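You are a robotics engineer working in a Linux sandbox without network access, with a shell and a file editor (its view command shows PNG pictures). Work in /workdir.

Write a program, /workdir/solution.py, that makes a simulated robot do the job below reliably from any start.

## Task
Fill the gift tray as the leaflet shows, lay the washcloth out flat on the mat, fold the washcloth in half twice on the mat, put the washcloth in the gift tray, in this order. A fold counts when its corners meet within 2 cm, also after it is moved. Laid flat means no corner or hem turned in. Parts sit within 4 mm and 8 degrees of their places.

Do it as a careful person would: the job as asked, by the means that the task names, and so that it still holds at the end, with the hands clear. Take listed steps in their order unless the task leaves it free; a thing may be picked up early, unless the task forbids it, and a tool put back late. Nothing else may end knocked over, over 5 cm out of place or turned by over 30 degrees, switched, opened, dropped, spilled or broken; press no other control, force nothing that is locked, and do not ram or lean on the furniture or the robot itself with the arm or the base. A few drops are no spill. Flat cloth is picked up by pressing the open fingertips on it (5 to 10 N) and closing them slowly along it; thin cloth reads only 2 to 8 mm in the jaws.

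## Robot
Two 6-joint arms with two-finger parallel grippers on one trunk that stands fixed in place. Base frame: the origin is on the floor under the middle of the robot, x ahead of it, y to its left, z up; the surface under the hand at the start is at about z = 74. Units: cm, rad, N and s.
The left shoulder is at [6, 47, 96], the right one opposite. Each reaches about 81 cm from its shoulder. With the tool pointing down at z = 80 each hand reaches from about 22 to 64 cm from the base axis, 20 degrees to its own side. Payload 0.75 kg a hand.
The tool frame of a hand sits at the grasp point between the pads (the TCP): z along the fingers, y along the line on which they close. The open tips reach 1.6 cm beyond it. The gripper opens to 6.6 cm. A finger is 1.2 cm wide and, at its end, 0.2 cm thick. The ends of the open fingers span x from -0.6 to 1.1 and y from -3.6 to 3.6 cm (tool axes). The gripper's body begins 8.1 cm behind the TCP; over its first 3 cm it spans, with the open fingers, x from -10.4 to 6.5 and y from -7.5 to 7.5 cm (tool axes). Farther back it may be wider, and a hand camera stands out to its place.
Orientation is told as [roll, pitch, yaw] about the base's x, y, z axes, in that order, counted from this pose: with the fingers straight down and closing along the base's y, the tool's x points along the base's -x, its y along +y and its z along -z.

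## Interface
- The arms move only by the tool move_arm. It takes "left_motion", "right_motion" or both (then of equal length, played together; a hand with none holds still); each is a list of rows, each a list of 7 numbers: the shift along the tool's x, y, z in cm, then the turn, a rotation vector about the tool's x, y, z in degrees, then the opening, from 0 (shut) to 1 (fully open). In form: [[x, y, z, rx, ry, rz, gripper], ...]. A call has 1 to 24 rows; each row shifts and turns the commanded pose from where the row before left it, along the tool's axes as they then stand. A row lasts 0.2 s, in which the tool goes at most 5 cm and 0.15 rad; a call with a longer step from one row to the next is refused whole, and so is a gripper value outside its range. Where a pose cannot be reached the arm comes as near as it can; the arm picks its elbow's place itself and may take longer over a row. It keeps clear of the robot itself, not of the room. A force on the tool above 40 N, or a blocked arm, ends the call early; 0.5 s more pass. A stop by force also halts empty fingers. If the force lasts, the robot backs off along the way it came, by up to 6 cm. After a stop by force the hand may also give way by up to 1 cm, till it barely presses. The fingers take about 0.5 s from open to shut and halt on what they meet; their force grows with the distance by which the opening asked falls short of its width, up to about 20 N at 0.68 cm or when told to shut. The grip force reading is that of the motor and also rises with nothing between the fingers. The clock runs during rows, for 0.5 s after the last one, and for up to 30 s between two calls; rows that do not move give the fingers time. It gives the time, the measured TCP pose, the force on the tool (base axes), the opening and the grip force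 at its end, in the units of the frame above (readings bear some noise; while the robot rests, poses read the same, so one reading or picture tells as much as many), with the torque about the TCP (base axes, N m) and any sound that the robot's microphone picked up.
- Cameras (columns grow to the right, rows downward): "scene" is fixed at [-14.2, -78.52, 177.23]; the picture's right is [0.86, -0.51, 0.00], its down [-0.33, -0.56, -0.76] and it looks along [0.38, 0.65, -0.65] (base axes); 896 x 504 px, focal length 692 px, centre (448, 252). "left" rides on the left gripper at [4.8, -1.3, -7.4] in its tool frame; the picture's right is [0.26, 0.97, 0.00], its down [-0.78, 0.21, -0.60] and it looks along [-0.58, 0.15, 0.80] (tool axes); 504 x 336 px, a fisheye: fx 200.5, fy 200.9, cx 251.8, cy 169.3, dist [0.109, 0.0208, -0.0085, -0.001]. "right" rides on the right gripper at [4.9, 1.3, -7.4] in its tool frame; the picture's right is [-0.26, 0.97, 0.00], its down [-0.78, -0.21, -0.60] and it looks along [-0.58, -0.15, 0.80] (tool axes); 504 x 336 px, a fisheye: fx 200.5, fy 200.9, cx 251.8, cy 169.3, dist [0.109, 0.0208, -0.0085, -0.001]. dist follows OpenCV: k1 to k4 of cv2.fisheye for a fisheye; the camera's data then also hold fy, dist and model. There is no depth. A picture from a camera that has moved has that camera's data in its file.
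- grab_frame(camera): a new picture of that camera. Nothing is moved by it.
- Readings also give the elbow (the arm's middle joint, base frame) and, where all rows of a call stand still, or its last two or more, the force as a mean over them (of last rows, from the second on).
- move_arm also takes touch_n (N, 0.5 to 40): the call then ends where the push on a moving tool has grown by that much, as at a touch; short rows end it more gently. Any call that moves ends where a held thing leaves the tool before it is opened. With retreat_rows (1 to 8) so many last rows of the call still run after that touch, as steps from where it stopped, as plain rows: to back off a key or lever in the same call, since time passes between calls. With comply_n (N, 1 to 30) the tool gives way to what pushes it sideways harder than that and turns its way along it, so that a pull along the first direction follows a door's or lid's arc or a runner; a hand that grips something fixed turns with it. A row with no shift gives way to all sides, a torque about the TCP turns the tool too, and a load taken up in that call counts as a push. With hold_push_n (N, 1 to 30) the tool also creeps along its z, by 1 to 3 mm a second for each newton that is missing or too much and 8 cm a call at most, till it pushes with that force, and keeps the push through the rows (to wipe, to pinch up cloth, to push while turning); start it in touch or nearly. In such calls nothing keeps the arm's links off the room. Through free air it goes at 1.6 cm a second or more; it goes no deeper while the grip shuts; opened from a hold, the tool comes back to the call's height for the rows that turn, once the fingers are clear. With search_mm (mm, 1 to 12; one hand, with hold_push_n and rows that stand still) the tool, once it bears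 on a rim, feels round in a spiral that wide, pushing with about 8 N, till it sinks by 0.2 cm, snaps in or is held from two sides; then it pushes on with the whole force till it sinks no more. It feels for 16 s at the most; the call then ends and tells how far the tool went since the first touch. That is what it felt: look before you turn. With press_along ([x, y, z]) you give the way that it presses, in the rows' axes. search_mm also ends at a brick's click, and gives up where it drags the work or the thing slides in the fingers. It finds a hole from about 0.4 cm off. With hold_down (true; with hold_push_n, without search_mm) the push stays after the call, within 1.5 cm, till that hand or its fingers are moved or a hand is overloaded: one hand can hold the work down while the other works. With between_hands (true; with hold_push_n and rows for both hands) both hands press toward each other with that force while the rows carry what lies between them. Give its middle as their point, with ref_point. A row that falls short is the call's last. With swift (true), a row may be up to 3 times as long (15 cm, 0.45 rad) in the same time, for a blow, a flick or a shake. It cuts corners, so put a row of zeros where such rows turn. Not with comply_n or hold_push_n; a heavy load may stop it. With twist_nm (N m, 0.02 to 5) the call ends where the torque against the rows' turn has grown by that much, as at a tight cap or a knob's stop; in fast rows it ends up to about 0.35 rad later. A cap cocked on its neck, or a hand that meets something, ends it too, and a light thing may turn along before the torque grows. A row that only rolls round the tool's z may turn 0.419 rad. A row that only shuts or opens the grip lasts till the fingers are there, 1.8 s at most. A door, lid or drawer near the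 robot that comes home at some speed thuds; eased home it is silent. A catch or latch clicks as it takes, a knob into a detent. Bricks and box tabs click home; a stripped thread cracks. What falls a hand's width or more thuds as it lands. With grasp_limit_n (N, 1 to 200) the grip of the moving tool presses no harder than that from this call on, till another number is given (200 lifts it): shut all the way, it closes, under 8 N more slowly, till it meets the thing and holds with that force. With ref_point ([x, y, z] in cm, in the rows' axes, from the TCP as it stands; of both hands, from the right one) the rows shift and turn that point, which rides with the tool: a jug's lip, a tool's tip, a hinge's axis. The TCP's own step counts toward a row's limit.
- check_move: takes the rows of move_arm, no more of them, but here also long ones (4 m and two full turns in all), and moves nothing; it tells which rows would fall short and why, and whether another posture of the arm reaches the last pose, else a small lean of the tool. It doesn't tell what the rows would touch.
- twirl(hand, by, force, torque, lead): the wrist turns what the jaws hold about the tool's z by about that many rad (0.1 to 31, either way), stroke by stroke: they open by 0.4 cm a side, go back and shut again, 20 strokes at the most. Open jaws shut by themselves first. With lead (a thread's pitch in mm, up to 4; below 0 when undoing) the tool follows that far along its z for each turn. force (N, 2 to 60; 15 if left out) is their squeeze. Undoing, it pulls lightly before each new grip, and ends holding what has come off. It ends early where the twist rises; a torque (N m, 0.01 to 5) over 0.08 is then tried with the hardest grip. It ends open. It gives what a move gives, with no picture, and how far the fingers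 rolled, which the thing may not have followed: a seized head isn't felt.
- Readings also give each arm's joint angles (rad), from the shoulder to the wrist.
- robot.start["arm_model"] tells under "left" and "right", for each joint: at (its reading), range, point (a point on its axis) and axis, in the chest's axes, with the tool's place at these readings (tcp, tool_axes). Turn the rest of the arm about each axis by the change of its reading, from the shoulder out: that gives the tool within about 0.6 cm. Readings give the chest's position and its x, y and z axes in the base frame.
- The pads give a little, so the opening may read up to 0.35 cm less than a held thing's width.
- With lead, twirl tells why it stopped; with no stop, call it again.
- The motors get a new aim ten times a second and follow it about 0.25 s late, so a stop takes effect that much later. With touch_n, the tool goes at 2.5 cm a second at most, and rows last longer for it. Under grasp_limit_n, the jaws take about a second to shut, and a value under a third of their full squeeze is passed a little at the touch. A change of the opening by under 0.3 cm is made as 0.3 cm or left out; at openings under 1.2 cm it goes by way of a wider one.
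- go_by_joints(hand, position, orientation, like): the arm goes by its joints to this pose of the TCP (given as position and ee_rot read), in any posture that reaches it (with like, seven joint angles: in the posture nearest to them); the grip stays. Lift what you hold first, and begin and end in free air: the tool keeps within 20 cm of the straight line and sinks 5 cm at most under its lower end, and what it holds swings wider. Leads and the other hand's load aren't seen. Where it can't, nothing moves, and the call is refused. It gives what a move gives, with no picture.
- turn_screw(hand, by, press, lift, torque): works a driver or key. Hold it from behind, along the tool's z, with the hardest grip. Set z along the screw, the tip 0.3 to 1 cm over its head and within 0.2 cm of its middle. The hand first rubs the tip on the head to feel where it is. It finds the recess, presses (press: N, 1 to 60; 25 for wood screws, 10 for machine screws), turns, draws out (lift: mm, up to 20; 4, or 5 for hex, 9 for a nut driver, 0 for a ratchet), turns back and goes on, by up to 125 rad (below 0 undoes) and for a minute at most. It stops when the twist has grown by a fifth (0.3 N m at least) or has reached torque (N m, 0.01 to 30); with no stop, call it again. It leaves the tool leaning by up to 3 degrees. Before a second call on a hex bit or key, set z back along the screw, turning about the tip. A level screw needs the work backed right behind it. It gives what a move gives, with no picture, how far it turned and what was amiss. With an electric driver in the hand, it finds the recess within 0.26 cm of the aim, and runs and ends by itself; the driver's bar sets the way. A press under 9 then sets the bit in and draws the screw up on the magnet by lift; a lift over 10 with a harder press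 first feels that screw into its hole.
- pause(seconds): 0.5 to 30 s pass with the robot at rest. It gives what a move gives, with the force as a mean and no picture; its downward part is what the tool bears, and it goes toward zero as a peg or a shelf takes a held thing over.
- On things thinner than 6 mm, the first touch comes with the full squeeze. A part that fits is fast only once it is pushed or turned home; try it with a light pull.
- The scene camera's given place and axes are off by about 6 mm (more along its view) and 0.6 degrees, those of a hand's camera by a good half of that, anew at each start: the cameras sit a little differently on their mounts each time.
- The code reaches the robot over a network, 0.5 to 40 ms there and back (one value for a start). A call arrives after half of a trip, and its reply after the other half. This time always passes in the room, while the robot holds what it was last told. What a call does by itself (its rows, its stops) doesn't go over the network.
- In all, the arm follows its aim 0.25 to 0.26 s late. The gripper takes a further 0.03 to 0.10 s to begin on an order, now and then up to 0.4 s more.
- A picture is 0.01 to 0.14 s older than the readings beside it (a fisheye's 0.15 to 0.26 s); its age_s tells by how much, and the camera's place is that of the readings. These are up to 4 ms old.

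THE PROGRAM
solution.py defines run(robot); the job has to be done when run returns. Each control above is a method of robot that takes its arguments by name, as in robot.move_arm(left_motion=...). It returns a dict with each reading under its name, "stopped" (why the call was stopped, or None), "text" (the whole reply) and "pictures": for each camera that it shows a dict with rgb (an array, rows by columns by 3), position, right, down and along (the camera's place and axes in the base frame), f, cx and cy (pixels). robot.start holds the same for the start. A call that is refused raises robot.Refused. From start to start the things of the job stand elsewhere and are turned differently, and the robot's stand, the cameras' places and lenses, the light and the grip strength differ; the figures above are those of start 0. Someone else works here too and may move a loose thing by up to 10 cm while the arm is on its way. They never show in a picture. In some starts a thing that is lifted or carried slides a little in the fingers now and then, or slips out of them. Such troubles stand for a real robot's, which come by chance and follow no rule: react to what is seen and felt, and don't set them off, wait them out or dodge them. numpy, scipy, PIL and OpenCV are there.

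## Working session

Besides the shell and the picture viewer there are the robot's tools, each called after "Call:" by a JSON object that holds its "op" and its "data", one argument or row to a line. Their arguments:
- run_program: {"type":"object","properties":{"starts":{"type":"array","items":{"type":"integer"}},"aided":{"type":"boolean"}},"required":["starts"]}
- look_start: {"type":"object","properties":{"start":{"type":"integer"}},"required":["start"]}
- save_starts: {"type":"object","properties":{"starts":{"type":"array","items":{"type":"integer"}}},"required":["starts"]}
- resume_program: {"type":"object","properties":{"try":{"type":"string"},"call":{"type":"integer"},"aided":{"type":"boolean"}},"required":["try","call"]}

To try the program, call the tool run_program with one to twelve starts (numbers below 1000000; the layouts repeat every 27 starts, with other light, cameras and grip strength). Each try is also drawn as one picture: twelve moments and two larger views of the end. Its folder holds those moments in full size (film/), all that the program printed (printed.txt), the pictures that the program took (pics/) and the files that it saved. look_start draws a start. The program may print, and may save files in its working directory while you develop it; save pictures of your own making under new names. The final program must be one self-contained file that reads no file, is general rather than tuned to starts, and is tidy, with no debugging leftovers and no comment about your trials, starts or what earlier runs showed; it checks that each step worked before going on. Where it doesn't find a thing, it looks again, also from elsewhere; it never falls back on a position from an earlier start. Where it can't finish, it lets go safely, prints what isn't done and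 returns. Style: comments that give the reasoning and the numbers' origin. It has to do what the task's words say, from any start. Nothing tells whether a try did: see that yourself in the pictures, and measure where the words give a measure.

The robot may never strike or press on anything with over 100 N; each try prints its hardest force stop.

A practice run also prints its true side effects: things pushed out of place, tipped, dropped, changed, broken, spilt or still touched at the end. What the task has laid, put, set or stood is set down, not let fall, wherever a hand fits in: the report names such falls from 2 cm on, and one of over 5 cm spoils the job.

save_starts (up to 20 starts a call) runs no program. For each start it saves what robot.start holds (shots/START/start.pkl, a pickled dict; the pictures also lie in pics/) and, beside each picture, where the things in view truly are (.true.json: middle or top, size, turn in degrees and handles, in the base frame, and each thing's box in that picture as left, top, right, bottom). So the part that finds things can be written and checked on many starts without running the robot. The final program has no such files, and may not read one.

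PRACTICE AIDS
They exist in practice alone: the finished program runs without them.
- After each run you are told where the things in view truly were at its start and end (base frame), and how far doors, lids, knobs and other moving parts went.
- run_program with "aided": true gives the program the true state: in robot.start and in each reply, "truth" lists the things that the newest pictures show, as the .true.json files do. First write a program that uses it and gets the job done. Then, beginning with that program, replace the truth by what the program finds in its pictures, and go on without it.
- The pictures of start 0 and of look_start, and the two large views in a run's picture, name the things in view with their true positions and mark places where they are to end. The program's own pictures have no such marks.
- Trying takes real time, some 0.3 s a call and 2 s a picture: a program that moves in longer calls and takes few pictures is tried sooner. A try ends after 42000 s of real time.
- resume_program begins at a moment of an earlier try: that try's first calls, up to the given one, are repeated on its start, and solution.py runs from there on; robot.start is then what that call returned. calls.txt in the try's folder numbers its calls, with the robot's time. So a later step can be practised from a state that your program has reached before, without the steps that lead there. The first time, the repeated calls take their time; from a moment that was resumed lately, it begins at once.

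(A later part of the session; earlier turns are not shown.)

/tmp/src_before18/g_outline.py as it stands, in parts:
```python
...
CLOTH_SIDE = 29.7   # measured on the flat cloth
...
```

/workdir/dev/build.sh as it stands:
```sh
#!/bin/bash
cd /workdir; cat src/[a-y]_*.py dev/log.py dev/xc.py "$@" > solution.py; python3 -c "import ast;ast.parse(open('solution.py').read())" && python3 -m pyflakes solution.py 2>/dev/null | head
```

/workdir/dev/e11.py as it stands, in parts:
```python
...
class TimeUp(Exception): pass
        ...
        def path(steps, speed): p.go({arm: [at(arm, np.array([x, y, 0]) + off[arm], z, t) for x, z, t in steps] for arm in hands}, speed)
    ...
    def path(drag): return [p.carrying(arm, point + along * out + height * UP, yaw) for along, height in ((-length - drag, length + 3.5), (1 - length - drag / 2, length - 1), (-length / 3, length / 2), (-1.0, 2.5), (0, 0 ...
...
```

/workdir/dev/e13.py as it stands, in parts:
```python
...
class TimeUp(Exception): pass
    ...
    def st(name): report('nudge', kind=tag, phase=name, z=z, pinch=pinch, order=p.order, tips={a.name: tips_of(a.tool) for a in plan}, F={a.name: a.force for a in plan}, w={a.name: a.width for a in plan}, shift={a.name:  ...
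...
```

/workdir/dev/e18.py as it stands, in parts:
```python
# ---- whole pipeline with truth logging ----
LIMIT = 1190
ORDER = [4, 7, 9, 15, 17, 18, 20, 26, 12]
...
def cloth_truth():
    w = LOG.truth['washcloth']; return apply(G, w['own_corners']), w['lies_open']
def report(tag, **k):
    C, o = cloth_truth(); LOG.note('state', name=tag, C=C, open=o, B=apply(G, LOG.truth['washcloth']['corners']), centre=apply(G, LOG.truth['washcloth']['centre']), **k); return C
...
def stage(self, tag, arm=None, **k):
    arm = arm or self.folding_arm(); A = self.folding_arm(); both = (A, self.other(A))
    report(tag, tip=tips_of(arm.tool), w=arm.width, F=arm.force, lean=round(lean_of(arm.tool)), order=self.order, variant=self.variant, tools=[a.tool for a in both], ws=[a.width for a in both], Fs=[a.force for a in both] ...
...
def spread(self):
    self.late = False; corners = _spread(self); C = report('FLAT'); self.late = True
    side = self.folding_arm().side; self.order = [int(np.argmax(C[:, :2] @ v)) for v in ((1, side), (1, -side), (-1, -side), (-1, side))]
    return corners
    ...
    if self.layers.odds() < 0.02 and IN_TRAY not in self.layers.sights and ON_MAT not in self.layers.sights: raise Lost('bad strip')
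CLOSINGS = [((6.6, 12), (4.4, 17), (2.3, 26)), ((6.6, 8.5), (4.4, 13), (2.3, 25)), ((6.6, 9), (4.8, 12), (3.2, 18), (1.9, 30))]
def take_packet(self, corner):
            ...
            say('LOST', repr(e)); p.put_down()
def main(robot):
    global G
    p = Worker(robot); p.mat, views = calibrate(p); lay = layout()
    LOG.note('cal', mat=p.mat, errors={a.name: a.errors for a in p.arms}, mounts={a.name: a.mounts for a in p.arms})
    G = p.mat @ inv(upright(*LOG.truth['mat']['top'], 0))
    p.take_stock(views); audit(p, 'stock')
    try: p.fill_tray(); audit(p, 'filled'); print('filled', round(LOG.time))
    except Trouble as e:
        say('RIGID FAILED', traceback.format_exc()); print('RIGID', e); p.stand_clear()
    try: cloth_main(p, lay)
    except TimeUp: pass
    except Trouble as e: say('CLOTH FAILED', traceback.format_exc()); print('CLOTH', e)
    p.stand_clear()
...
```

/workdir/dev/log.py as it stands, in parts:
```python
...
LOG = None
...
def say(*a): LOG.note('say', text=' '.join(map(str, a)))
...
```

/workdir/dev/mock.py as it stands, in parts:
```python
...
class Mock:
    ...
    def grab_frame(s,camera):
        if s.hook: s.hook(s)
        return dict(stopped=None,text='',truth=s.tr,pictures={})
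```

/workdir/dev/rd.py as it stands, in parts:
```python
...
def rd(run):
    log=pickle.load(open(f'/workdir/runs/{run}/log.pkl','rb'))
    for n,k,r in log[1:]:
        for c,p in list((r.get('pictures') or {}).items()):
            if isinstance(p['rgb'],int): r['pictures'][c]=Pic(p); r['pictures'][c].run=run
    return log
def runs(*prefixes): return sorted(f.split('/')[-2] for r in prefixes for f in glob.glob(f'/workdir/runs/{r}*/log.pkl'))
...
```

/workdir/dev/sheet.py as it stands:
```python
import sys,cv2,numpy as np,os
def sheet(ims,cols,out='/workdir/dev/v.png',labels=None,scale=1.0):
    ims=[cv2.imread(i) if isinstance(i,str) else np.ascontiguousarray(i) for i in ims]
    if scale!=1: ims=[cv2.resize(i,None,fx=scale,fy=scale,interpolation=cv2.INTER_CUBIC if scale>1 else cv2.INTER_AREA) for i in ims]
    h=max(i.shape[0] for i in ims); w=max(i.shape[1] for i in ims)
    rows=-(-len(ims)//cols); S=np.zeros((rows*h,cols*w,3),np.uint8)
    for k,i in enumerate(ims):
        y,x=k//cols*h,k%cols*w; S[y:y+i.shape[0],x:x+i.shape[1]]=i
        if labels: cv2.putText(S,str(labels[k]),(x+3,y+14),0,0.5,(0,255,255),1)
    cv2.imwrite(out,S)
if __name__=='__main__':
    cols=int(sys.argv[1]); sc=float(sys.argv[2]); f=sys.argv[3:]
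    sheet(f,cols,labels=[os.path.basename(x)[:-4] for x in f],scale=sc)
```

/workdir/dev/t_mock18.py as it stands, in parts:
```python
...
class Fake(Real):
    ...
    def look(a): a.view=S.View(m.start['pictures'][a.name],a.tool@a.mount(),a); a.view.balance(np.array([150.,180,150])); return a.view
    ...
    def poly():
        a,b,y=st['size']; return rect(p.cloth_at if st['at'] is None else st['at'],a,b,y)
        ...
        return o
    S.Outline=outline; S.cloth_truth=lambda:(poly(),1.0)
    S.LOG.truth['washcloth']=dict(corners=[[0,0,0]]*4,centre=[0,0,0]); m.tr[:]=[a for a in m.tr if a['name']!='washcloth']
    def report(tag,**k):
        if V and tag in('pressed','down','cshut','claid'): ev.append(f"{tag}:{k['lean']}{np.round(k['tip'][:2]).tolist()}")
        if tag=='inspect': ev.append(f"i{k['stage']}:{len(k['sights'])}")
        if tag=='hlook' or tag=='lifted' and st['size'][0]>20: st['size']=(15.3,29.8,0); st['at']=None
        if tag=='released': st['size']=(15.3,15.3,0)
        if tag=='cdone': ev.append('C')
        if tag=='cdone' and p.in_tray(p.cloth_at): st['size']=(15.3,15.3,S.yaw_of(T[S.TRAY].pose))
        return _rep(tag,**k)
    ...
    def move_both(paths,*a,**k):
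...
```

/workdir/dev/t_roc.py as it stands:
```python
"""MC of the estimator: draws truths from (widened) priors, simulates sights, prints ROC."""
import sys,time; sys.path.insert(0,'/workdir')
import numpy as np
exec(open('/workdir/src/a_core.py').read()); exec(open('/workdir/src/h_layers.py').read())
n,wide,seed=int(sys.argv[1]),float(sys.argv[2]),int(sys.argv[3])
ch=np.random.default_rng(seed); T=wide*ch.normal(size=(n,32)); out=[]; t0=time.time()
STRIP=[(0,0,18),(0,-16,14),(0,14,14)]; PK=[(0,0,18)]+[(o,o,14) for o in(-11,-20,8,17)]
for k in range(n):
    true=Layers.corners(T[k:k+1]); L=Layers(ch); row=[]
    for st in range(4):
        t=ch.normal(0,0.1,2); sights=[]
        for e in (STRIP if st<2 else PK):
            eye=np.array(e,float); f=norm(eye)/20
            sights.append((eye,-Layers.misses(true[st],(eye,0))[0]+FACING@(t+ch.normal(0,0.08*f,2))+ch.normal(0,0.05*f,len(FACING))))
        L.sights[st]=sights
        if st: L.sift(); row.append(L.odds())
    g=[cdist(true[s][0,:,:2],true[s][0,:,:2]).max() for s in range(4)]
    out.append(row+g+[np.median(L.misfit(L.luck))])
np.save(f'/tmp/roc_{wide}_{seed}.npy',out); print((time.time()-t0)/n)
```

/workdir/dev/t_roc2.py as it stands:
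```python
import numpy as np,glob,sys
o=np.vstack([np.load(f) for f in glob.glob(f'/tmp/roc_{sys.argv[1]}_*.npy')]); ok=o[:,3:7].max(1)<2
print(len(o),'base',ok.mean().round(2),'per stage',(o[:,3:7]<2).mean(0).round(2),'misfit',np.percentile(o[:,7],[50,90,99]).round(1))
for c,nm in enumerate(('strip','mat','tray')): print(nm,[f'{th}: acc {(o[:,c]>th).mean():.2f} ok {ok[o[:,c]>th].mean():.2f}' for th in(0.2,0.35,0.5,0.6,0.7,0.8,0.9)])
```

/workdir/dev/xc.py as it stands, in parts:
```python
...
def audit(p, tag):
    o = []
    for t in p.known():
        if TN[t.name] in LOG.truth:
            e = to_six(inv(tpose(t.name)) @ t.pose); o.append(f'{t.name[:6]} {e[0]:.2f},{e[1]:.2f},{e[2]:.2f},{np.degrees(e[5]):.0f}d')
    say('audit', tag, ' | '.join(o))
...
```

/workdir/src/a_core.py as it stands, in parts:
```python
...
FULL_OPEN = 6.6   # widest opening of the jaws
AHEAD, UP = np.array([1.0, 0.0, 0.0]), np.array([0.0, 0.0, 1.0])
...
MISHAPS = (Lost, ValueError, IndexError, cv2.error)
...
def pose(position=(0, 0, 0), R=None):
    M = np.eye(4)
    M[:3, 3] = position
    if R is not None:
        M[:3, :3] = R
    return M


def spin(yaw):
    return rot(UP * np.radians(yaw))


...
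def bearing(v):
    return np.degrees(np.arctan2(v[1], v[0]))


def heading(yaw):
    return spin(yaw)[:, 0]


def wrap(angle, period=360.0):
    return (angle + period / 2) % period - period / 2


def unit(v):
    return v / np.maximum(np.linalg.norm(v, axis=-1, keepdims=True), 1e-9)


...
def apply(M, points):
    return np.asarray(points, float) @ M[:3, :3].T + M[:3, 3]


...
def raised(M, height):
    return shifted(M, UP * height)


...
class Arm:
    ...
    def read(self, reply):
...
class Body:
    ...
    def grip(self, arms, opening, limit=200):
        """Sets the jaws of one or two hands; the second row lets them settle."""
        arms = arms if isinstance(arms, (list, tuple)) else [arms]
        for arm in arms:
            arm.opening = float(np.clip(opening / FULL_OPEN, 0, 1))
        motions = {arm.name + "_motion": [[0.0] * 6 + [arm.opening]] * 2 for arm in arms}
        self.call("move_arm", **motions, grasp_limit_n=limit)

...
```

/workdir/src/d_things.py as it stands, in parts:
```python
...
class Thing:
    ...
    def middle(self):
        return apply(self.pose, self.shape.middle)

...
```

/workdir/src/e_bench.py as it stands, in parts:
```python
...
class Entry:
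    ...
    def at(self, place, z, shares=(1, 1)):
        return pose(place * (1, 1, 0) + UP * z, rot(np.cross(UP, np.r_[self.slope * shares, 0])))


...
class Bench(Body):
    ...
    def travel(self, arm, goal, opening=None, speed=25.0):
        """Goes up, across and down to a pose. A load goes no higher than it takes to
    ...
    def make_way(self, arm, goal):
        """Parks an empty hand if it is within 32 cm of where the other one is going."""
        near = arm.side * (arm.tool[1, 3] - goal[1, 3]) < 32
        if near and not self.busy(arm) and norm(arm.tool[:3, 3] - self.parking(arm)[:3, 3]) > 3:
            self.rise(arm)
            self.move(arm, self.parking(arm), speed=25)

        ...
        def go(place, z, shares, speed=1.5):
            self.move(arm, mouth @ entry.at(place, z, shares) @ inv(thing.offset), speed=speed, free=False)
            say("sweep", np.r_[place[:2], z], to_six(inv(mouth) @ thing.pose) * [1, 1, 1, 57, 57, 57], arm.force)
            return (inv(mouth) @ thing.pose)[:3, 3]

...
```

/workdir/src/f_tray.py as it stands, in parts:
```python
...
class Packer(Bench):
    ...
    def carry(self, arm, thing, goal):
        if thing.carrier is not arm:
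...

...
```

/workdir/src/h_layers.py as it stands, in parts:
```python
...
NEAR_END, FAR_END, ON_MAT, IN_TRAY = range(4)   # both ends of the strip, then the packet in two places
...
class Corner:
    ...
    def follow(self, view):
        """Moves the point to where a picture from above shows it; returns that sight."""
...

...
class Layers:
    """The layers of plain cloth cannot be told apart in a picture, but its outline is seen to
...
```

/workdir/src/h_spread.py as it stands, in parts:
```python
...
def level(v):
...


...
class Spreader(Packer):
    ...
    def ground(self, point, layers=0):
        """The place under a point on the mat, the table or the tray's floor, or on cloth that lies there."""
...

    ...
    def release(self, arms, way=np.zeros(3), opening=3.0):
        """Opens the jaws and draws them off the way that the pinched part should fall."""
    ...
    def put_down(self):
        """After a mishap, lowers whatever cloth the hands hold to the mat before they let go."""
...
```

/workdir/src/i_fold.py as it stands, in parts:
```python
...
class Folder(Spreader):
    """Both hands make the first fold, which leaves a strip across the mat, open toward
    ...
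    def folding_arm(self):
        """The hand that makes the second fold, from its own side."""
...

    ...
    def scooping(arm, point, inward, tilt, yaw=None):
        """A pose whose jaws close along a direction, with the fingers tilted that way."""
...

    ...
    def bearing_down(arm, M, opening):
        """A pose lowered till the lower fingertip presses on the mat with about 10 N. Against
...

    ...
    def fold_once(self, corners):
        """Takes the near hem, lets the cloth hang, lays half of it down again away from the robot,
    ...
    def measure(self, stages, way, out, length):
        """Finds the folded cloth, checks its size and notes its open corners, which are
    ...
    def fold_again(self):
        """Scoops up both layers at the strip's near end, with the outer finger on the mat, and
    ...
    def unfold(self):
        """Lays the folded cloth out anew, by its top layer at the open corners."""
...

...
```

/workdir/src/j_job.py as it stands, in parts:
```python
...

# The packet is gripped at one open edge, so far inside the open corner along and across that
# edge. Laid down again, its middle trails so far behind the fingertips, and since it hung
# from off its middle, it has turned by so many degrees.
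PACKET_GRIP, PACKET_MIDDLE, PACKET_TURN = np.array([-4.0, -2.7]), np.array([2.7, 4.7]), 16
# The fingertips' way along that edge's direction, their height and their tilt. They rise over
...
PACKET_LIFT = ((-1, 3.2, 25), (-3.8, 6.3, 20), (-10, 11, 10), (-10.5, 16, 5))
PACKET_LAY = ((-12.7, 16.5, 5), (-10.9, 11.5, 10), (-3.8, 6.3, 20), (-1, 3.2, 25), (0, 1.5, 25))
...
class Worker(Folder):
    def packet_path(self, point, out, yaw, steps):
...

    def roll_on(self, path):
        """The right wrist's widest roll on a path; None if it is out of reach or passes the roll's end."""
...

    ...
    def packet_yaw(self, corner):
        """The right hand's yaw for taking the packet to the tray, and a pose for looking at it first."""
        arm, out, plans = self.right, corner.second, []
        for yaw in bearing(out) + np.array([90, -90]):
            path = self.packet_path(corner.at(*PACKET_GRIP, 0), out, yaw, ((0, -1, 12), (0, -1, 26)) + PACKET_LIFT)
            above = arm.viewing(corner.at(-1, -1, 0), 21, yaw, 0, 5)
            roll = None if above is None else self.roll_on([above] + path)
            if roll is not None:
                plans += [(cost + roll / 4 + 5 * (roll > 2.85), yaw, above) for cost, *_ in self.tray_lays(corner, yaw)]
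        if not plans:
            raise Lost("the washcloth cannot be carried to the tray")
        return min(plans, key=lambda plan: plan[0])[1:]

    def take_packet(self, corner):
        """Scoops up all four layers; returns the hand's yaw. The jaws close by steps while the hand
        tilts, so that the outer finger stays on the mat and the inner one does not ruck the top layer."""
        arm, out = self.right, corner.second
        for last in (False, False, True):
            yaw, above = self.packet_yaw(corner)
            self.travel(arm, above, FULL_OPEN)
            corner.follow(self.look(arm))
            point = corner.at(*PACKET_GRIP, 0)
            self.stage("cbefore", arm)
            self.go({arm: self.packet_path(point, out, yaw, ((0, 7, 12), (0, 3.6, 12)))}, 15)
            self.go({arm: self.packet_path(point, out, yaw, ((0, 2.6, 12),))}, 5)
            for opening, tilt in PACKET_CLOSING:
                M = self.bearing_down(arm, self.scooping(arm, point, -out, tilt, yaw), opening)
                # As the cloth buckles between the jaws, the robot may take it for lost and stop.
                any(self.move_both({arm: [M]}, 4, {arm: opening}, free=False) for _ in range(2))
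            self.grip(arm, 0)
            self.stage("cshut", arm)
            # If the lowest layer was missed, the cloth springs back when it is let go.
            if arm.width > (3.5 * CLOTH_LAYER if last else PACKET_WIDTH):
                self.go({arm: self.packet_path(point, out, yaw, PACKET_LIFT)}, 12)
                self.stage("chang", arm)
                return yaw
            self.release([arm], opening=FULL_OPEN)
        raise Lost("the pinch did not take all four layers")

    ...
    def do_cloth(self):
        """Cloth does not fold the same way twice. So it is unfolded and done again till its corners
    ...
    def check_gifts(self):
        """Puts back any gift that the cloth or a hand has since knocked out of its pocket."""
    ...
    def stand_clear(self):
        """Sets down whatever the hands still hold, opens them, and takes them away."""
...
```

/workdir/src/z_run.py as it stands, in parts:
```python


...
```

```bash
cd /workdir; cat > dev/t_cph.py <<'E'
"""Corners relative to the fingertips in each phase of a carry."""
import sys; sys.path.insert(0,'/workdir/dev')
from rd import *
def f(v): return '('+','.join(f'{x:5.1f}' for x in v)+')'
for run in runs(*[a for a in sys.argv[1:] if a[0]!='-']):
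    log=rd(run); S={}
    for n,k,r in log:
        if n!='note' or k['tag']!='state': continue
        nm=k['name']; S[nm]=k
        if nm=='cdone':
            b=S['before']; way,out=b['d'],-b['h']; A=np.c_[way,out,UP]; o=np.array(b['order'])[[1,2,3,0]]
            print(run[-3:],'w',S['cshut']['w'],S['chang']['w'],S['claid']['w'])
            for ph in('cbefore','cshut','chang','claid','cdone'):
                ref=S['cshut']['tip'] if ph=='cbefore' else S['claid']['tip'] if ph=='cdone' else S[ph]['tip']
                print(f'  {ph:8}',*[f(v) for v in (S[ph]['C'][o]-ref)@A],'c',f((S[ph]['centre']-ref)@A),'z',round(ref[2]-74.2,1),'F',S[ph]['F'])
E
python3 dev/t_cph.py 028
```

```text
390 w 1.33 1.14 1.14
  cbefore  (  1.4,  2.1, -0.5) (  1.3,  2.8, -0.0) (  2.3,  1.9,  1.1) (  1.0,  1.7,  1.3) c ( -5.6, -4.6,  0.5) z 0.8 F [-3.5 -5.6  0.2]
  cshut    (  1.7,  0.4, -0.1) (  1.8,  0.8,  0.4) (  2.7,  1.8,  3.8) (  1.4,  1.9,  3.8) c ( -4.6, -3.2,  0.6) z 0.8 F [0.2 0.5 9.9]
  chang    (  1.7,  0.4,  0.5) (  1.5,  0.7,  1.1) (  1.5,  0.8,  4.7) (  0.2,  0.9,  4.4) c ( -2.4,  0.2, -5.0) z 14.9 F [ 4.5  4.3 -0.4]
  claid    (  1.7,  0.3, -0.1) (  1.8,  0.7,  0.4) (  2.8,  1.6,  3.8) (  1.4,  1.7,  3.9) c ( -3.5, -4.0,  0.0) z 1.7 F [ 0.4 -0.3  2.6]
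  cdone    (  1.8,  3.5, -1.4) (  1.4,  4.7, -1.2) (  2.5,  4.1,  0.1) (  0.8,  3.9,  0.3) c ( -3.4, -4.2, -0.4) z 1.7 F [ 0.   0.2 -1.4]
396 w 1.16 1.0 1.0
  cbefore  (  1.0,  2.9, -0.7) (  1.7,  2.1, -0.1) (  2.3,  2.4,  0.7) (  1.1,  1.8,  1.2) c ( -5.5, -4.6,  0.3) z 1.0 F [-2.4 -5.6  0.4]
  cshut    (  0.8,  0.4, -0.3) (  2.2,  1.7,  1.7) (  2.6,  1.5,  2.9) (  1.5,  0.9,  2.9) c ( -4.9, -3.7,  0.4) z 1.0 F [1.1 1.  8. ]
  chang    (  0.8,  0.4, -0.0) (  1.5,  1.3,  2.5) (  1.5,  0.9,  3.7) (  0.7,  0.4,  3.2) c ( -2.4,  0.1, -5.6) z 15.3 F [2.  4.7 0. ]
  claid    (  0.9,  0.4, -0.3) (  2.2,  1.6,  1.8) (  2.5,  1.5,  3.0) (  1.5,  0.9,  2.9) c ( -3.1, -4.5, -0.3) z 1.9 F [1.5 0.9 3. ]
  cdone    (  0.9,  4.6, -1.6) (  0.7,  4.7, -0.7) (  1.8,  4.1,  0.1) (  0.7,  3.3,  0.5) c ( -3.2, -4.4, -0.5) z 1.9 F [ 0.4 -0.9 -2. ]
398 w 1.33 1.23 1.23
  cbefore  (  1.5,  2.8, -0.6) (  2.0,  2.3, -0.1) (  2.3,  2.7,  0.9) (  1.1,  2.1,  1.9) c ( -5.1, -4.5,  0.3) z 0.9 F [-2.6 -4.5 -0.4]
  cshut    (  1.8,  0.7, -0.3) (  1.9,  1.8,  2.2) (  2.3,  2.2,  3.8) (  1.3,  1.3,  4.1) c ( -4.3, -3.5,  0.5) z 0.9 F [-0.8 -3.4 11.2]
  chang    (  1.7,  0.7,  0.5) (  1.2,  1.4,  3.0) (  1.1,  1.4,  4.7) (  0.2,  0.5,  4.5) c ( -2.6, -0.1, -4.8) z 15.0 F [ 3.1  4.2 -0.7]
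  claid    (  1.8,  0.5, -0.2) (  1.9,  1.6,  2.2) (  2.3,  1.9,  3.9) (  1.3,  1.2,  4.1) c ( -3.2, -4.2, -0.6) z 2.5 F [-0.5  0.2  2.1]
  cdone    (  1.0,  5.3, -2.2) (  2.3,  4.0, -1.6) (  1.3,  4.9, -0.6) ( -0.2,  4.4,  0.2) c ( -3.3, -4.0, -1.3) z 2.5 F [ 0.3  4.2 -0.1]
```

```bash
cd /workdir; cat > /tmp/a.py <<'E'
import sys; sys.path.insert(0,'/workdir/dev')
from rd import *
log=rd('028_start398'); on=False
for i,(n,k,r) in enumerate(log):
    if n=='note' and k['tag']=='state':
        if k['name']=='inspect': last=k
        if k['name']=='cbefore': on=True; print('inspect',last['point'],last['axes'][:2,:2].T)
        if on: print(k['name'],k['tip'],k['C'][:,:2].ravel(), k['lean'])
        if k['name']=='cdone': break
    elif on and n=='move_arm': print('   ',len(k['right_motion']),r['right_position'],r['right_gripper_width'],r['right_contact_force'],r['stopped'])
    elif on and n=='note' and k['tag']=='say': print(k['text'])
E
python3 /tmp/a.py; sed -n 1,70p dev/rd.py
```

```text
inspect [27.65  9.25 74.2 ] [[ 0.01  1.  ]
 [-1.    0.01]]
cbefore [29.1   8.48 86.68] [28.21  8.87 27.81  9.17 28.41  7.97 27.71  8.37] 12
    4 [29.96, 6.87, 79.57] 6.58 [-0.1, 1.1, 0.8] None
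    1 [29.75, 6.98, 78.58] 6.58 [1.1, -0.5, 1.4] None
    5 [29.81, 6.92, 76.71] 6.58 [-4.3, -7.7, 12.3] None
    2 [29.81, 7.2, 76.69] 4.41 [-1.7, 0.5, 7.7] None
    2 [29.6, 7.41, 76.53] 2.2 [-0.3, 1.3, 4.7] stopped in row 2 (right hand): the held thing left the tool; the commanded pose is now the measured one
STOP stopped in row 2 (right hand): the held thing left the tool; the commanded pose is now the measured one
    5 [29.61, 7.43, 76.51] 2.2 [0.4, 1.2, 11.7] None
    2 [29.69, 7.37, 76.79] 1.33 [-0.8, -3.4, 11.2] None
cshut [30.5   6.84 75.05] [28.71  8.77 28.31  9.17 29.21  8.17 29.81  8.67] 27
    13 [40.22, 6.0, 90.96] 1.23 [3.1, 4.2, -0.7] None
chang [40.75  6.01 89.23] [39.41  7.27 39.41  7.17 40.21  6.27 40.11  7.77] 22
    18 [29.56, 7.15, 78.4] 1.23 [-0.5, 0.2, 2.1] None
claid [30.31  6.64 76.65] [28.71  8.57 28.41  8.97 29.11  7.97 29.81  8.47] 25
    2 [29.5, 7.01, 78.09] 4.51 [0.7, 0.8, -0.4] None
    8 [27.88, 7.27, 89.87] 4.51 [0.3, 4.2, -0.1] None
cdone [28.59  6.85 88.12] [26.31  8.97 25.41  7.97 25.91  6.47 25.01  7.77] 25
import sys,pickle,glob; sys.path.insert(0,'/workdir/dev')
import os,time
SRC=sorted(glob.glob('/workdir/src/[a-y]_*.py'))
exec(''.join(open(f).read() for f in SRC))
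from sheet import sheet
np.set_printoptions(precision=2,suppress=True,linewidth=200)
import functools
@functools.lru_cache(2)
def _chunk(run,k): return pickle.load(open(f'/workdir/runs/{run}/pics_{k}.pkl','rb'))
class Pic(dict):
    def __getitem__(s,key):
        v=dict.__getitem__(s,key)
        return cv2.imdecode(_chunk(s.run,v//70)[v%70],cv2.IMREAD_UNCHANGED) if key=='rgb' else v
def rd(run):
    log=pickle.load(open(f'/workdir/runs/{run}/log.pkl','rb'))
    for n,k,r in log[1:]:
        for c,p in list((r.get('pictures') or {}).items()):
            if isinstance(p['rgb'],int): r['pictures'][c]=Pic(p); r['pictures'][c].run=run
    return log
def runs(*prefixes): return sorted(f.split('/')[-2] for r in prefixes for f in glob.glob(f'/workdir/runs/{r}*/log.pkl'))
def calls(log): return [e for e in log if e[0] not in ('note','start')]
def tdict(tr): return {a['name']+('_goal' if 'top' in a and a['name']=='gift tray' else ''):a for a in tr or []}
def views(log, final=True, only=None):
    """Views of a log; calibration pictures get the final calibration"""
    st=log[0][2]; arms={h:Arm(h,st) for h in ('left','right')}; out=[]; tr=tdict(st.get('truth'))
    cal=[k for n,k,r in log if n=='note' and k['tag']=='cal']
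    for n,k,r in log:
        if r.get('truth'): tr={**tr,**tdict(r['truth'])}
        if n=='grab_frame': pic=r['pictures'][k['camera']]
        if n=='note' and k['tag']=='view' and (only is None or k['n'] in only):
            a=arms[k['arm']]; a.q=k['q']; a.errors=k['errors']; a.mounts=k['mounts']; a.width=k['width']
            if final and cal and k['n']<=cal[0]['n']: a.errors=cal[0]['errors'][a.name]; a.mounts=cal[0]['mounts'][a.name]
            v=View(pic,a.tool@a.mount(),a); v.balance(k['colour']); v.truth=tr; v.n=k['n']; v.width=a.width; out.append(v)
    return out
def bgr(v): return np.uint8(v.rgb[:,:,::-1]).copy()
def TPv(v,name): a=v.truth[name]; return upright(*a['centre'],a.get('yaw',0))
def rectify(v,F,xr,yr,res,z=0):
    X,Y=np.meshgrid(np.arange(xr[0],xr[1],res),np.arange(yr[1],yr[0],-res))
    uv=v.project(apply(F,np.stack([X,Y,np.full_like(X,z)],-1))).astype(np.float32)
    return cv2.remap(bgr(v),uv[...,0],uv[...,1],cv2.INTER_CUBIC)
def says(run, grep=''):
    for n,k,r in rd(run):
        if n=='note' and k['tag']=='say' and grep in k['text']: print(f"[{k['n']} t{k['time']:.0f}]",k['text'])
def shots(log):
    """(call number, camera, picture, scene tag)"""
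    out=[]; n=0
    for i,(nm,k,r) in enumerate(log):
        if nm in('note','start'): continue
        n+=1
        if nm=='grab_frame':
            nx=log[i+1][1] if i+1<len(log) else {}
            out.append((n,k['camera'],r['pictures'][k['camera']],nx.get('name','')))
    return out
def crop(p,P,half=130):
    C=inv(camera_pose(p)); c=apply(C,P); u=np.array([p['cx'],p['cy']])+p['f']*c[:2]/c[2]; h=int(half*140/c[2])
    im=cv2.getRectSubPix(np.ascontiguousarray(p['rgb'][:,:,::-1]),(3*h,2*h),tuple(map(float,u))); return cv2.resize(im,(504,336),interpolation=cv2.INTER_CUBIC)
def film(run,lo=0,hi=9999,cams=('scene','left','right'),cols=5,scale=0.75,P=(40,0,85),half=130,out='/workdir/dev/v.png',show=True):
    S=[s for s in shots(rd(run)) if lo<=s[0]<=hi and s[1] in cams]
    ims=[crop(p,P,half) if c=='scene' else p['rgb'][:,:,::-1] for n,c,p,t in S]; lab=[f'{run[-2:]} {n} {c[0]} {t}' for n,c,p,t in S]
    if show: sheet(ims,cols,labels=lab,scale=scale,out=out)
    return ims,lab
TN={'tray':'gift tray','insert':'wooden insert','candle':'lavender candle','bottle':'bath salts bottle','lip balm':'lip balm','soap':'honey soap','card':'gift card','card rest':'card rest'}
SHAPES=[TRAY,INSERT,CANDLE,BOTTLE,BALM,SOAP,CARD,REST]
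def calG(log):
    cal=[k for n,k,r in log if n=='note' and k['tag']=='cal'][0]
    for n,k,r in log:
        t=tdict(r.get('truth'))
        if 'mat' in t: return cal['mat']@inv(upright(*t['mat']['top'],0))
def truepose(tr,sh,G):
    a=tr[TN[sh.name]]; return G@upright(*a['centre'],a['yaw'])@pose((0,0,-a['size'][2]/2))
```

```bash
cd /workdir; python3 - <<'E'
s=open('src/j_job.py').read()
s=s.replace('np.array([-4.0, -2.7])','np.array([-2.6, -2.25])')
s=s.replace('so far inside the open corner along and across that','so far inside its open corners along and across that')
s=s.replace('''            corner.follow(self.look(arm))
            point = corner.at(*PACKET_GRIP, 0)
''','''            point = self.layers.middle(corner, self.look(arm)) + PACKET_GRIP @ (corner.first, out)
''')
s=s.replace("path = self.packet_path(corner.at(*PACKET_GRIP, 0), out, yaw, ((0, -1, 12), (0, -1, 26)) + PACKET_LIFT)","path = self.packet_path(corner.at(*PACKET_GRIP - 0.6, 0), out, yaw, ((0, -1, 12), (0, -1, 26)) + PACKET_LIFT)")
open('src/j_job.py','w').write(s)

s=open('dev/e18.py').read()
old=s[s.index('CLOSINGS = '):s.index('def main(robot)')]
new='''Folder.spread, Folder.inspect, Folder.judge = spread, inspect, judge
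CLOSINGS = dict(Q=((6.6, 12), (4.4, 17), (2.3, 26)), P=((6.6, 8.5), (4.4, 13), (2.3, 25)))
GRIPS_X = dict(N=(2.0, 17), F=(4.0, 13), C=(7.0, 0), D=(None, 0))
def true_gap(): C = cloth_truth()[0][:, :2]; return cdist(C, C).max()
def true_frame(p):
    C = cloth_truth()[0]; centre = p.ground(apply(G, LOG.truth['washcloth']['centre'])); m = p.ground(C.mean(0))
    return C, m, centre, unit(level(m - centre))
def exp_carry(p, det, home, grip, closing, release, follow):
    arm = p.right; C, m, centre, diag = true_frame(p); way, out = spin(-45 * det) @ diag, spin(45 * det) @ diag
    X, turn = GRIPS_X[grip]; turn = turn * det
    d, k = (diag, 1.25) if grip == 'D' else (out, 1.0)
    edge = ((C - m) @ d).max(); point = m + (edge - 2.9) * d if grip == 'D' else m - X * way + (edge - 2.55) * d
    def scaled(steps): return [(a * k, 1.5 + (h - 1.5) * k, t) for a, h, t in steps]
    back = wrap(home[1] - bearing(diag)); plans = []
    for yaw in bearing(d) + np.array([90, -90]):
        for change, end in ((back - turn, home[0] + spin(back - turn * 0) @ (point - centre) - 0.7 * d), (0, point)):
            e = spin(change) @ d; steps = scaled(PACKET_LAY); f = turn * follow
            lay = p.packet_path(end, e, yaw + change, steps[:2]) + p.packet_path(end, spin(f / 2) @ e, yaw + change + f / 2, steps[2:3]) + p.packet_path(end, spin(f) @ e, yaw + change + f, steps[3:])
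            roll = p.roll_on(p.packet_path(point, d, yaw, [(0, -1, 12), (0, -1, 26)] + scaled(PACKET_LIFT)) + lay)
            if roll is not None: plans.append((roll + 3 * (change == 0), yaw, lay, end, spin(f) @ e, yaw + change + f))
    if not plans: say('cannot carry', grip); return
    _, yaw, lay, end, e, last = min(plans, key=lambda plan: plan[0])
    p.variant = grip + closing + str(release) + str(follow)
    p.travel(arm, p.packet_path(point, d, yaw, ((0, 8, 12),))[0], FULL_OPEN); p.stage('cbefore', arm, det=det, point=point, d=d)
    p.go({arm: p.packet_path(point, d, yaw, ((0, 3.6, 12),))}, 15); p.go({arm: p.packet_path(point, d, yaw, ((0, 2.6, 12),))}, 5)
    for opening, tilt in CLOSINGS[closing]:
        M = p.bearing_down(arm, p.scooping(arm, point, -d, tilt, yaw), opening)
        any(p.move_both({arm: [M]}, 4, {arm: opening}, free=False) for _ in range(2)); p.stage('cstep', arm)
    p.grip(arm, 0); p.stage('cshut', arm)
    if arm.width < 0.95:
        p.release([arm], opening=FULL_OPEN); p.stage('cundone', arm); return
    p.go({arm: p.packet_path(point, d, yaw, scaled(PACKET_LIFT))}, 12); p.stage('chang', arm)
    p.go({arm: lay}, 10); p.stage('claid', arm)
    if release:
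        for opening, tilt in ((2.3, 26), (4.4, 18), (6.6, 14)):
            M = raised(p.bearing_down(arm, p.scooping(arm, end, -e, tilt, last), opening), 0.5)
            any(p.move_both({arm: [M]}, 4, {arm: opening}, free=False) for _ in range(2))
        p.release([arm], 0.5 * e, FULL_OPEN)
    else: p.release([arm], 1.5 * e, 4.5)
    p.stage('cdone', arm, mat=True)
def exp_carries(p, count, limit):
    det = round(np.linalg.det(p.open_corners[0].axes)); C, m, centre, diag = true_frame(p); home = centre + 0.7 * AHEAD, bearing(diag)
    p.make_way(p.left, pose(centre))
    for _ in range(count):
        if true_gap() > limit or LOG.time > LIMIT + 90: break
        k = p.count; p.count += 1
        exp_carry(p, det, home, 'NDFC'[(k + p.index) % 4], 'QP'[(k // 2 + p.index // 2) % 2], (k + p.index // 4 + k // 4) % 2, int(p.chance.integers(2)))
    p.variant = 'real'; p.cloth_at = true_frame(p)[2]
_check = Folder.check_packet
def check_packet(self, stage, way, out, least):
    if stage == ON_MAT and not self.tried:
        self.tried = True; exp_carries(self, 4, 2.5); self.layers.sights = {}
    return _check(self, stage, way, out, least)
Folder.check_packet = check_packet
def cloth_main(p, lay):
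    p.index = ORDER.index(lay) if lay in ORDER else lay; p.count, p.tried = 0, False; p.chance = np.random.default_rng(lay)
    p.do_cloth(); LOG.grab_frame(camera='scene'); report('DONE'); print('done', round(LOG.time))
    p.check_gifts(); audit(p, 'checked')
    while LOG.time < LIMIT - 100:
        try:
            p.late = False
            if p.open_corners: say('UNFOLD'); p.unfold()
            p.fold_once(p.spread()); p.layers = Layers(p.chance)
            p.measure((FAR_END, NEAR_END), -p.folding_arm().side * heading(90), -AHEAD, CLOTH_SIDE)
            p.fold_again(); exp_carries(p, 8, 3.0)
        except MISHAPS as e:
            say('LOST', repr(e)); p.put_down()
'''
s=s.replace(old,new).replace('LIMIT = 1190','LIMIT = 1280')
open('dev/e18.py','w').write(s)
s=open('dev/t_mock18.py').read()
s=s.replace("S.Outline=outline; S.cloth_truth=lambda:(poly(),1.0)","""S.Outline=outline
    def truth():
        P=poly(); S.LOG.truth['washcloth']['centre']=P.mean(0)
        if st['size'][1]<20: return P[np.argmax(P[:,:2]@(-1,-p.folding_arm().side))]+np.random.normal(0,0.3,(4,3)),0.25
        return P,1.0
    S.cloth_truth=truth""").replace("if tag=='cdone': ev.append('C')","if tag=='cdone': ev.append(str(k['variant'])+':'+str(k['lean']))")
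open('dev/t_mock18.py','w').write(s)
E
dev/build.sh dev/e18.py; (LIMIT=560 python3 dev/t_mock18.py 4 7 9 15 > /tmp/m1.txt & LIMIT=560 python3 dev/t_mock18.py 17 26 12 > /tmp/m2.txt; wait); cat /tmp/m1.txt /tmp/m2.txt | cut -c1-700
```

```text
4 mat 49,9 once i1:3 i0:3 NQ00:25 DQ11:14 FP01:25 CP10:14 i2:5 real:25 i3:5 one two once NQ10:14 DQ00:25 FP10:14 CP01:25 NQ01:25 DQ10:14 FP00:25 CP10:14 t 494 cpu 17 []
7 mat 39,-21 once i1:3 i0:2 DQ00:25 FQ11:14 CP01:25 NP11:14 i2:5 real:25 i3:5 CLASHr[ 48. -66.  76.] one two once DQ11:14 FQ00:25 CP11:14 NP01:25 DQ00:25 FQ10:14 CP01:25 NP11:14 t 499 cpu 18 []
9 mat 39,-11 once i1:3 i0:3 FP01:25 CP11:14 NQ01:25 DQ10:13 i2:5 real:25 i3:5 one two once FP10:14 CP00:25 NQ10:14 DQ01:24 FP01:25 CP10:14 NQ01:25 DQ10:13 t 493 cpu 18 []
15 mat 39,-1 once i1:3 i0:3 CP01:25 NP11:22 DQ01:30 FQ11:17 i2:5 real:25 i3:5 one two once CP10:14 NP01:29 DQ11:21 FQ01:26 CP01:25 NP11:22 DQ01:30 FQ10:19 t 501 cpu 17 []
17 mat 39,-1 once i1:3 i0:3 NQ11:22 DQ01:31 FP10:19 CP00:25 i2:5 real:25 i3:5 one two once NQ01:29 DQ10:21 FP00:29 CP11:14 NQ10:22 DQ01:31 FP10:20 CP01:25 t 505 cpu 20 []
26 mat 44,-6 once i1:3 i0:3 CP10:14 NP01:25 DQ10:16 FQ00:25 i2:5 real:25 i3:5 one two once CP01:25 NP10:17 DQ00:26 FQ11:14 CP11:14 NP00:28 DQ11:16 FQ01:25 t 496 cpu 20 []
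12 mat 49,-11 once i1:3 i0:3 NQ00:27 DQ10:16 FP01:25 CP10:14 i2:5 real:25 i3:5 one two once NQ11:15 DQ00:27 FP11:14 CP00:25 NQ01:25 DQ11:17 FP01:25 CP10:14 t 493 cpu 20 []
```

```bash
cd /workdir; sed -i "s|'QP'\[(k // 2 + p.index // 2) % 2\], (k + p.index // 4 + k // 4) % 2|'QP'[(k + p.index // 2 + k // 4) % 2], (k // 2 + p.index // 4) % 2|" dev/e18.py; grep -n "NDFC" dev/e18.py; dev/build.sh dev/e18.py; sed -n 1,60p dev/t_mock7b.py | cut -c1-200 | tail -32; (timeout 200 python3 dev/t_mock7b.py 4 7 9 15 > /tmp/m1.txt 2>&1 & timeout 200 python3 dev/t_mock7b.py 17 18 20 26 > /tmp/m2.txt 2>&1; wait); cat /tmp/m1.txt /tmp/m2.txt | cut -c1-300
```

```text
81:        exp_carry(p, det, home, 'NDFC'[(k + p.index) % 4], 'QP'[(k + p.index // 2 + k // 4) % 2], (k // 2 + p.index // 4) % 2, int(p.chance.integers(2)))
    ev=[]
    close=p.close_on
    def co(arm,thing,g,limit=200):
        m.held[arm.name]=g.width-0.05
        ev.append(f'{arm.name[0]}:{thing.name[:6]}'+(f'/{g.cost:.1f}' if g.cost>0.4 else '')); return close(arm,thing,g,limit)
    p.close_on=co
    sd=p.set_down; p.set_down=lambda a,t,g:(ev.append(f'>{g[0,3]:.0f},{g[1,3]:.0f},{S.yaw_of(g):.0f}'),sd(a,t,g))
    po=p.shove; p.shove=lambda i,g:(ev.append(f'push {i.pose[0,3]:.1f}>{g[0,3]:.1f}'),po(i,g))
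    lo=p.lookout
    def lk(a,t,h,mo):
        r=lo(a,t,h,mo); o=(S.inv(mo)@r)[:3,3]; ev.append(f'({o[0]:.0f},{o[1]:.0f}{"h" if o[2]>3 else ""})'); return r
    p.lookout=lk
    ev.append('shift '+str(p.tray_shift()[:2])); t0=time.process_time()
    LY=os.environ.get('LY')
    if LY:
        sh={'c':S.CANDLE,'b':S.BOTTLE,'l':S.BALM,'s':S.SOAP}[LY[0]]; pk=p.pack
        def pack(shape):
            if shape is sh and not hasattr(p,'done'):
                p.done=1; rng=np.random.default_rng(n+int(LY[2:] or 0)); 
                for _ in range(100):
                    loc=rng.uniform((-7,-10,0.5),(7,4,0.5)) if LY[1]=='t' else rng.uniform((-14,17,0),(14,22,0))
                    M=T[S.TRAY].pose@S.upright(*loc,rng.uniform(0,360))@sh.stances[-1]
                    o=p.obstacles(T[sh]); o=o[o[:,2]>74.8]
                    if S.cdist(S.apply(M,sh.points),o).min()>0.3: break
                T[sh].settle(M,T[S.TRAY] if LY[1]=='t' else None); ev.clear(); ev.append(f'LYING {loc[:2].round()} at {M[:2,3].round()}')
                r=pk(shape); raise S.Trouble('done')
            return pk(shape)
        p.pack=pack
    p.drops=__import__("copy").copy({k:list(v) for k,v in S.DROPS.get(n,{}).items()}) if os.environ.get("DR") else {}
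    try: p.fill_tray()
    except Exception as e: ev.append('EXC '+(repr(e) if isinstance(e,S.Trouble) else traceback.format_exc()[-600:]))
    print(n,' '.join(ev),'t',round(m.t),'cpu',round(time.process_time()-t0),[e[1]['text'] for e in S.LOG.log if e[0]=='note' and ('LOST' in e[1].get('text','') or 'fake' in e[1].get('text',''))][:8],f
4 shift [-8. -2.] r:tray l:insert >34,0,-84 r:insert (5,-4) l:card r >34,0,-57 r:card (-0,-4) r:soap (0,10) r:candle (-5,-4) r:bottle (-0,4) r:lip ba (0,4) l:card r >44,38,-57 t 201 cpu 13 []
7 shift [  0. -15.] r:tray l:card r >34,0,-81 push 24.0>27.5 l:insert/1.6 >30,-12,-54 r:insert (0,-4) r:card (0,4) r:soap (0,-4) r:candle (0,4) r:bottle (5,4) r:lip ba (5,4) l:card r >36,16,-111 t 198 cpu 21 []
9 shift [  0. -15.] r:tray l:insert >30,0,105 r:insert (5,-4) l:card r >30,0,-110 r:card (0,-4) r:soap (0,-4) r:candle (-5,-4) r:bottle (0,4) r:lip ba (0,4) l:card r >38,29,-110 t 196 cpu 12 []
15 shift [  0. -15.] r:tray push 24.6>29.1 l:insert >30,0,-90 r:insert (5,-4) l:card r >30,0,-85 r:card (0,-4) r:soap (0,10) r:candle (0,4) r:bottle (5,4) r:lip ba (5,4) l:card r >36,37,-85 t 208 cpu 11 []
17 shift [  0. -13.] r:tray l:card r >30,0,-81 push 24.7>29.2 l:insert/0.6 >42,0,-98 r:insert/0.7 (-5,10h) r:card (0,-4) r:soap (0,10) r:candle (0,4) r:bottle (5,4) r:lip ba (5,4) l:card r >34,35,-81 t 203 cpu 20 []
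18 shift [10. -3.] r:tray l:card r >30,0,-62 push 24.6>29.0 l:insert/0.7 >42,0,69 r:insert/0.8 (-5,-4) r:card (0,-4) r:soap (0,-4) r:candle (-5,-4) r:bottle (0,4) r:lip ba (0,-4) l:card r >38,42,-62 t 209 cpu 25 []
20 shift [0. 0.] l:card r >30,0,-100 push 23.4>27.4 l:insert/0.6 >42,0,-97 r:insert/0.6 (-5,10h) r:card (0,-4) r:soap (0,-4) r:candle (-5,-4) r:bottle (0,-4) r:lip ba (0,-4) l:card r >33,27,-100 t 191 cpu 13 []
26 shift [ 3. -6.] r:tray l:insert >30,0,-89 r:insert (5,-4) l:card r >30,0,-105 r:card (0,-4) r:soap (0,-4) r:candle (-5,-4) r:bottle (0,4) r:lip ba (0,-4) l:card r >45,35,-105 t 196 cpu 12 []
```

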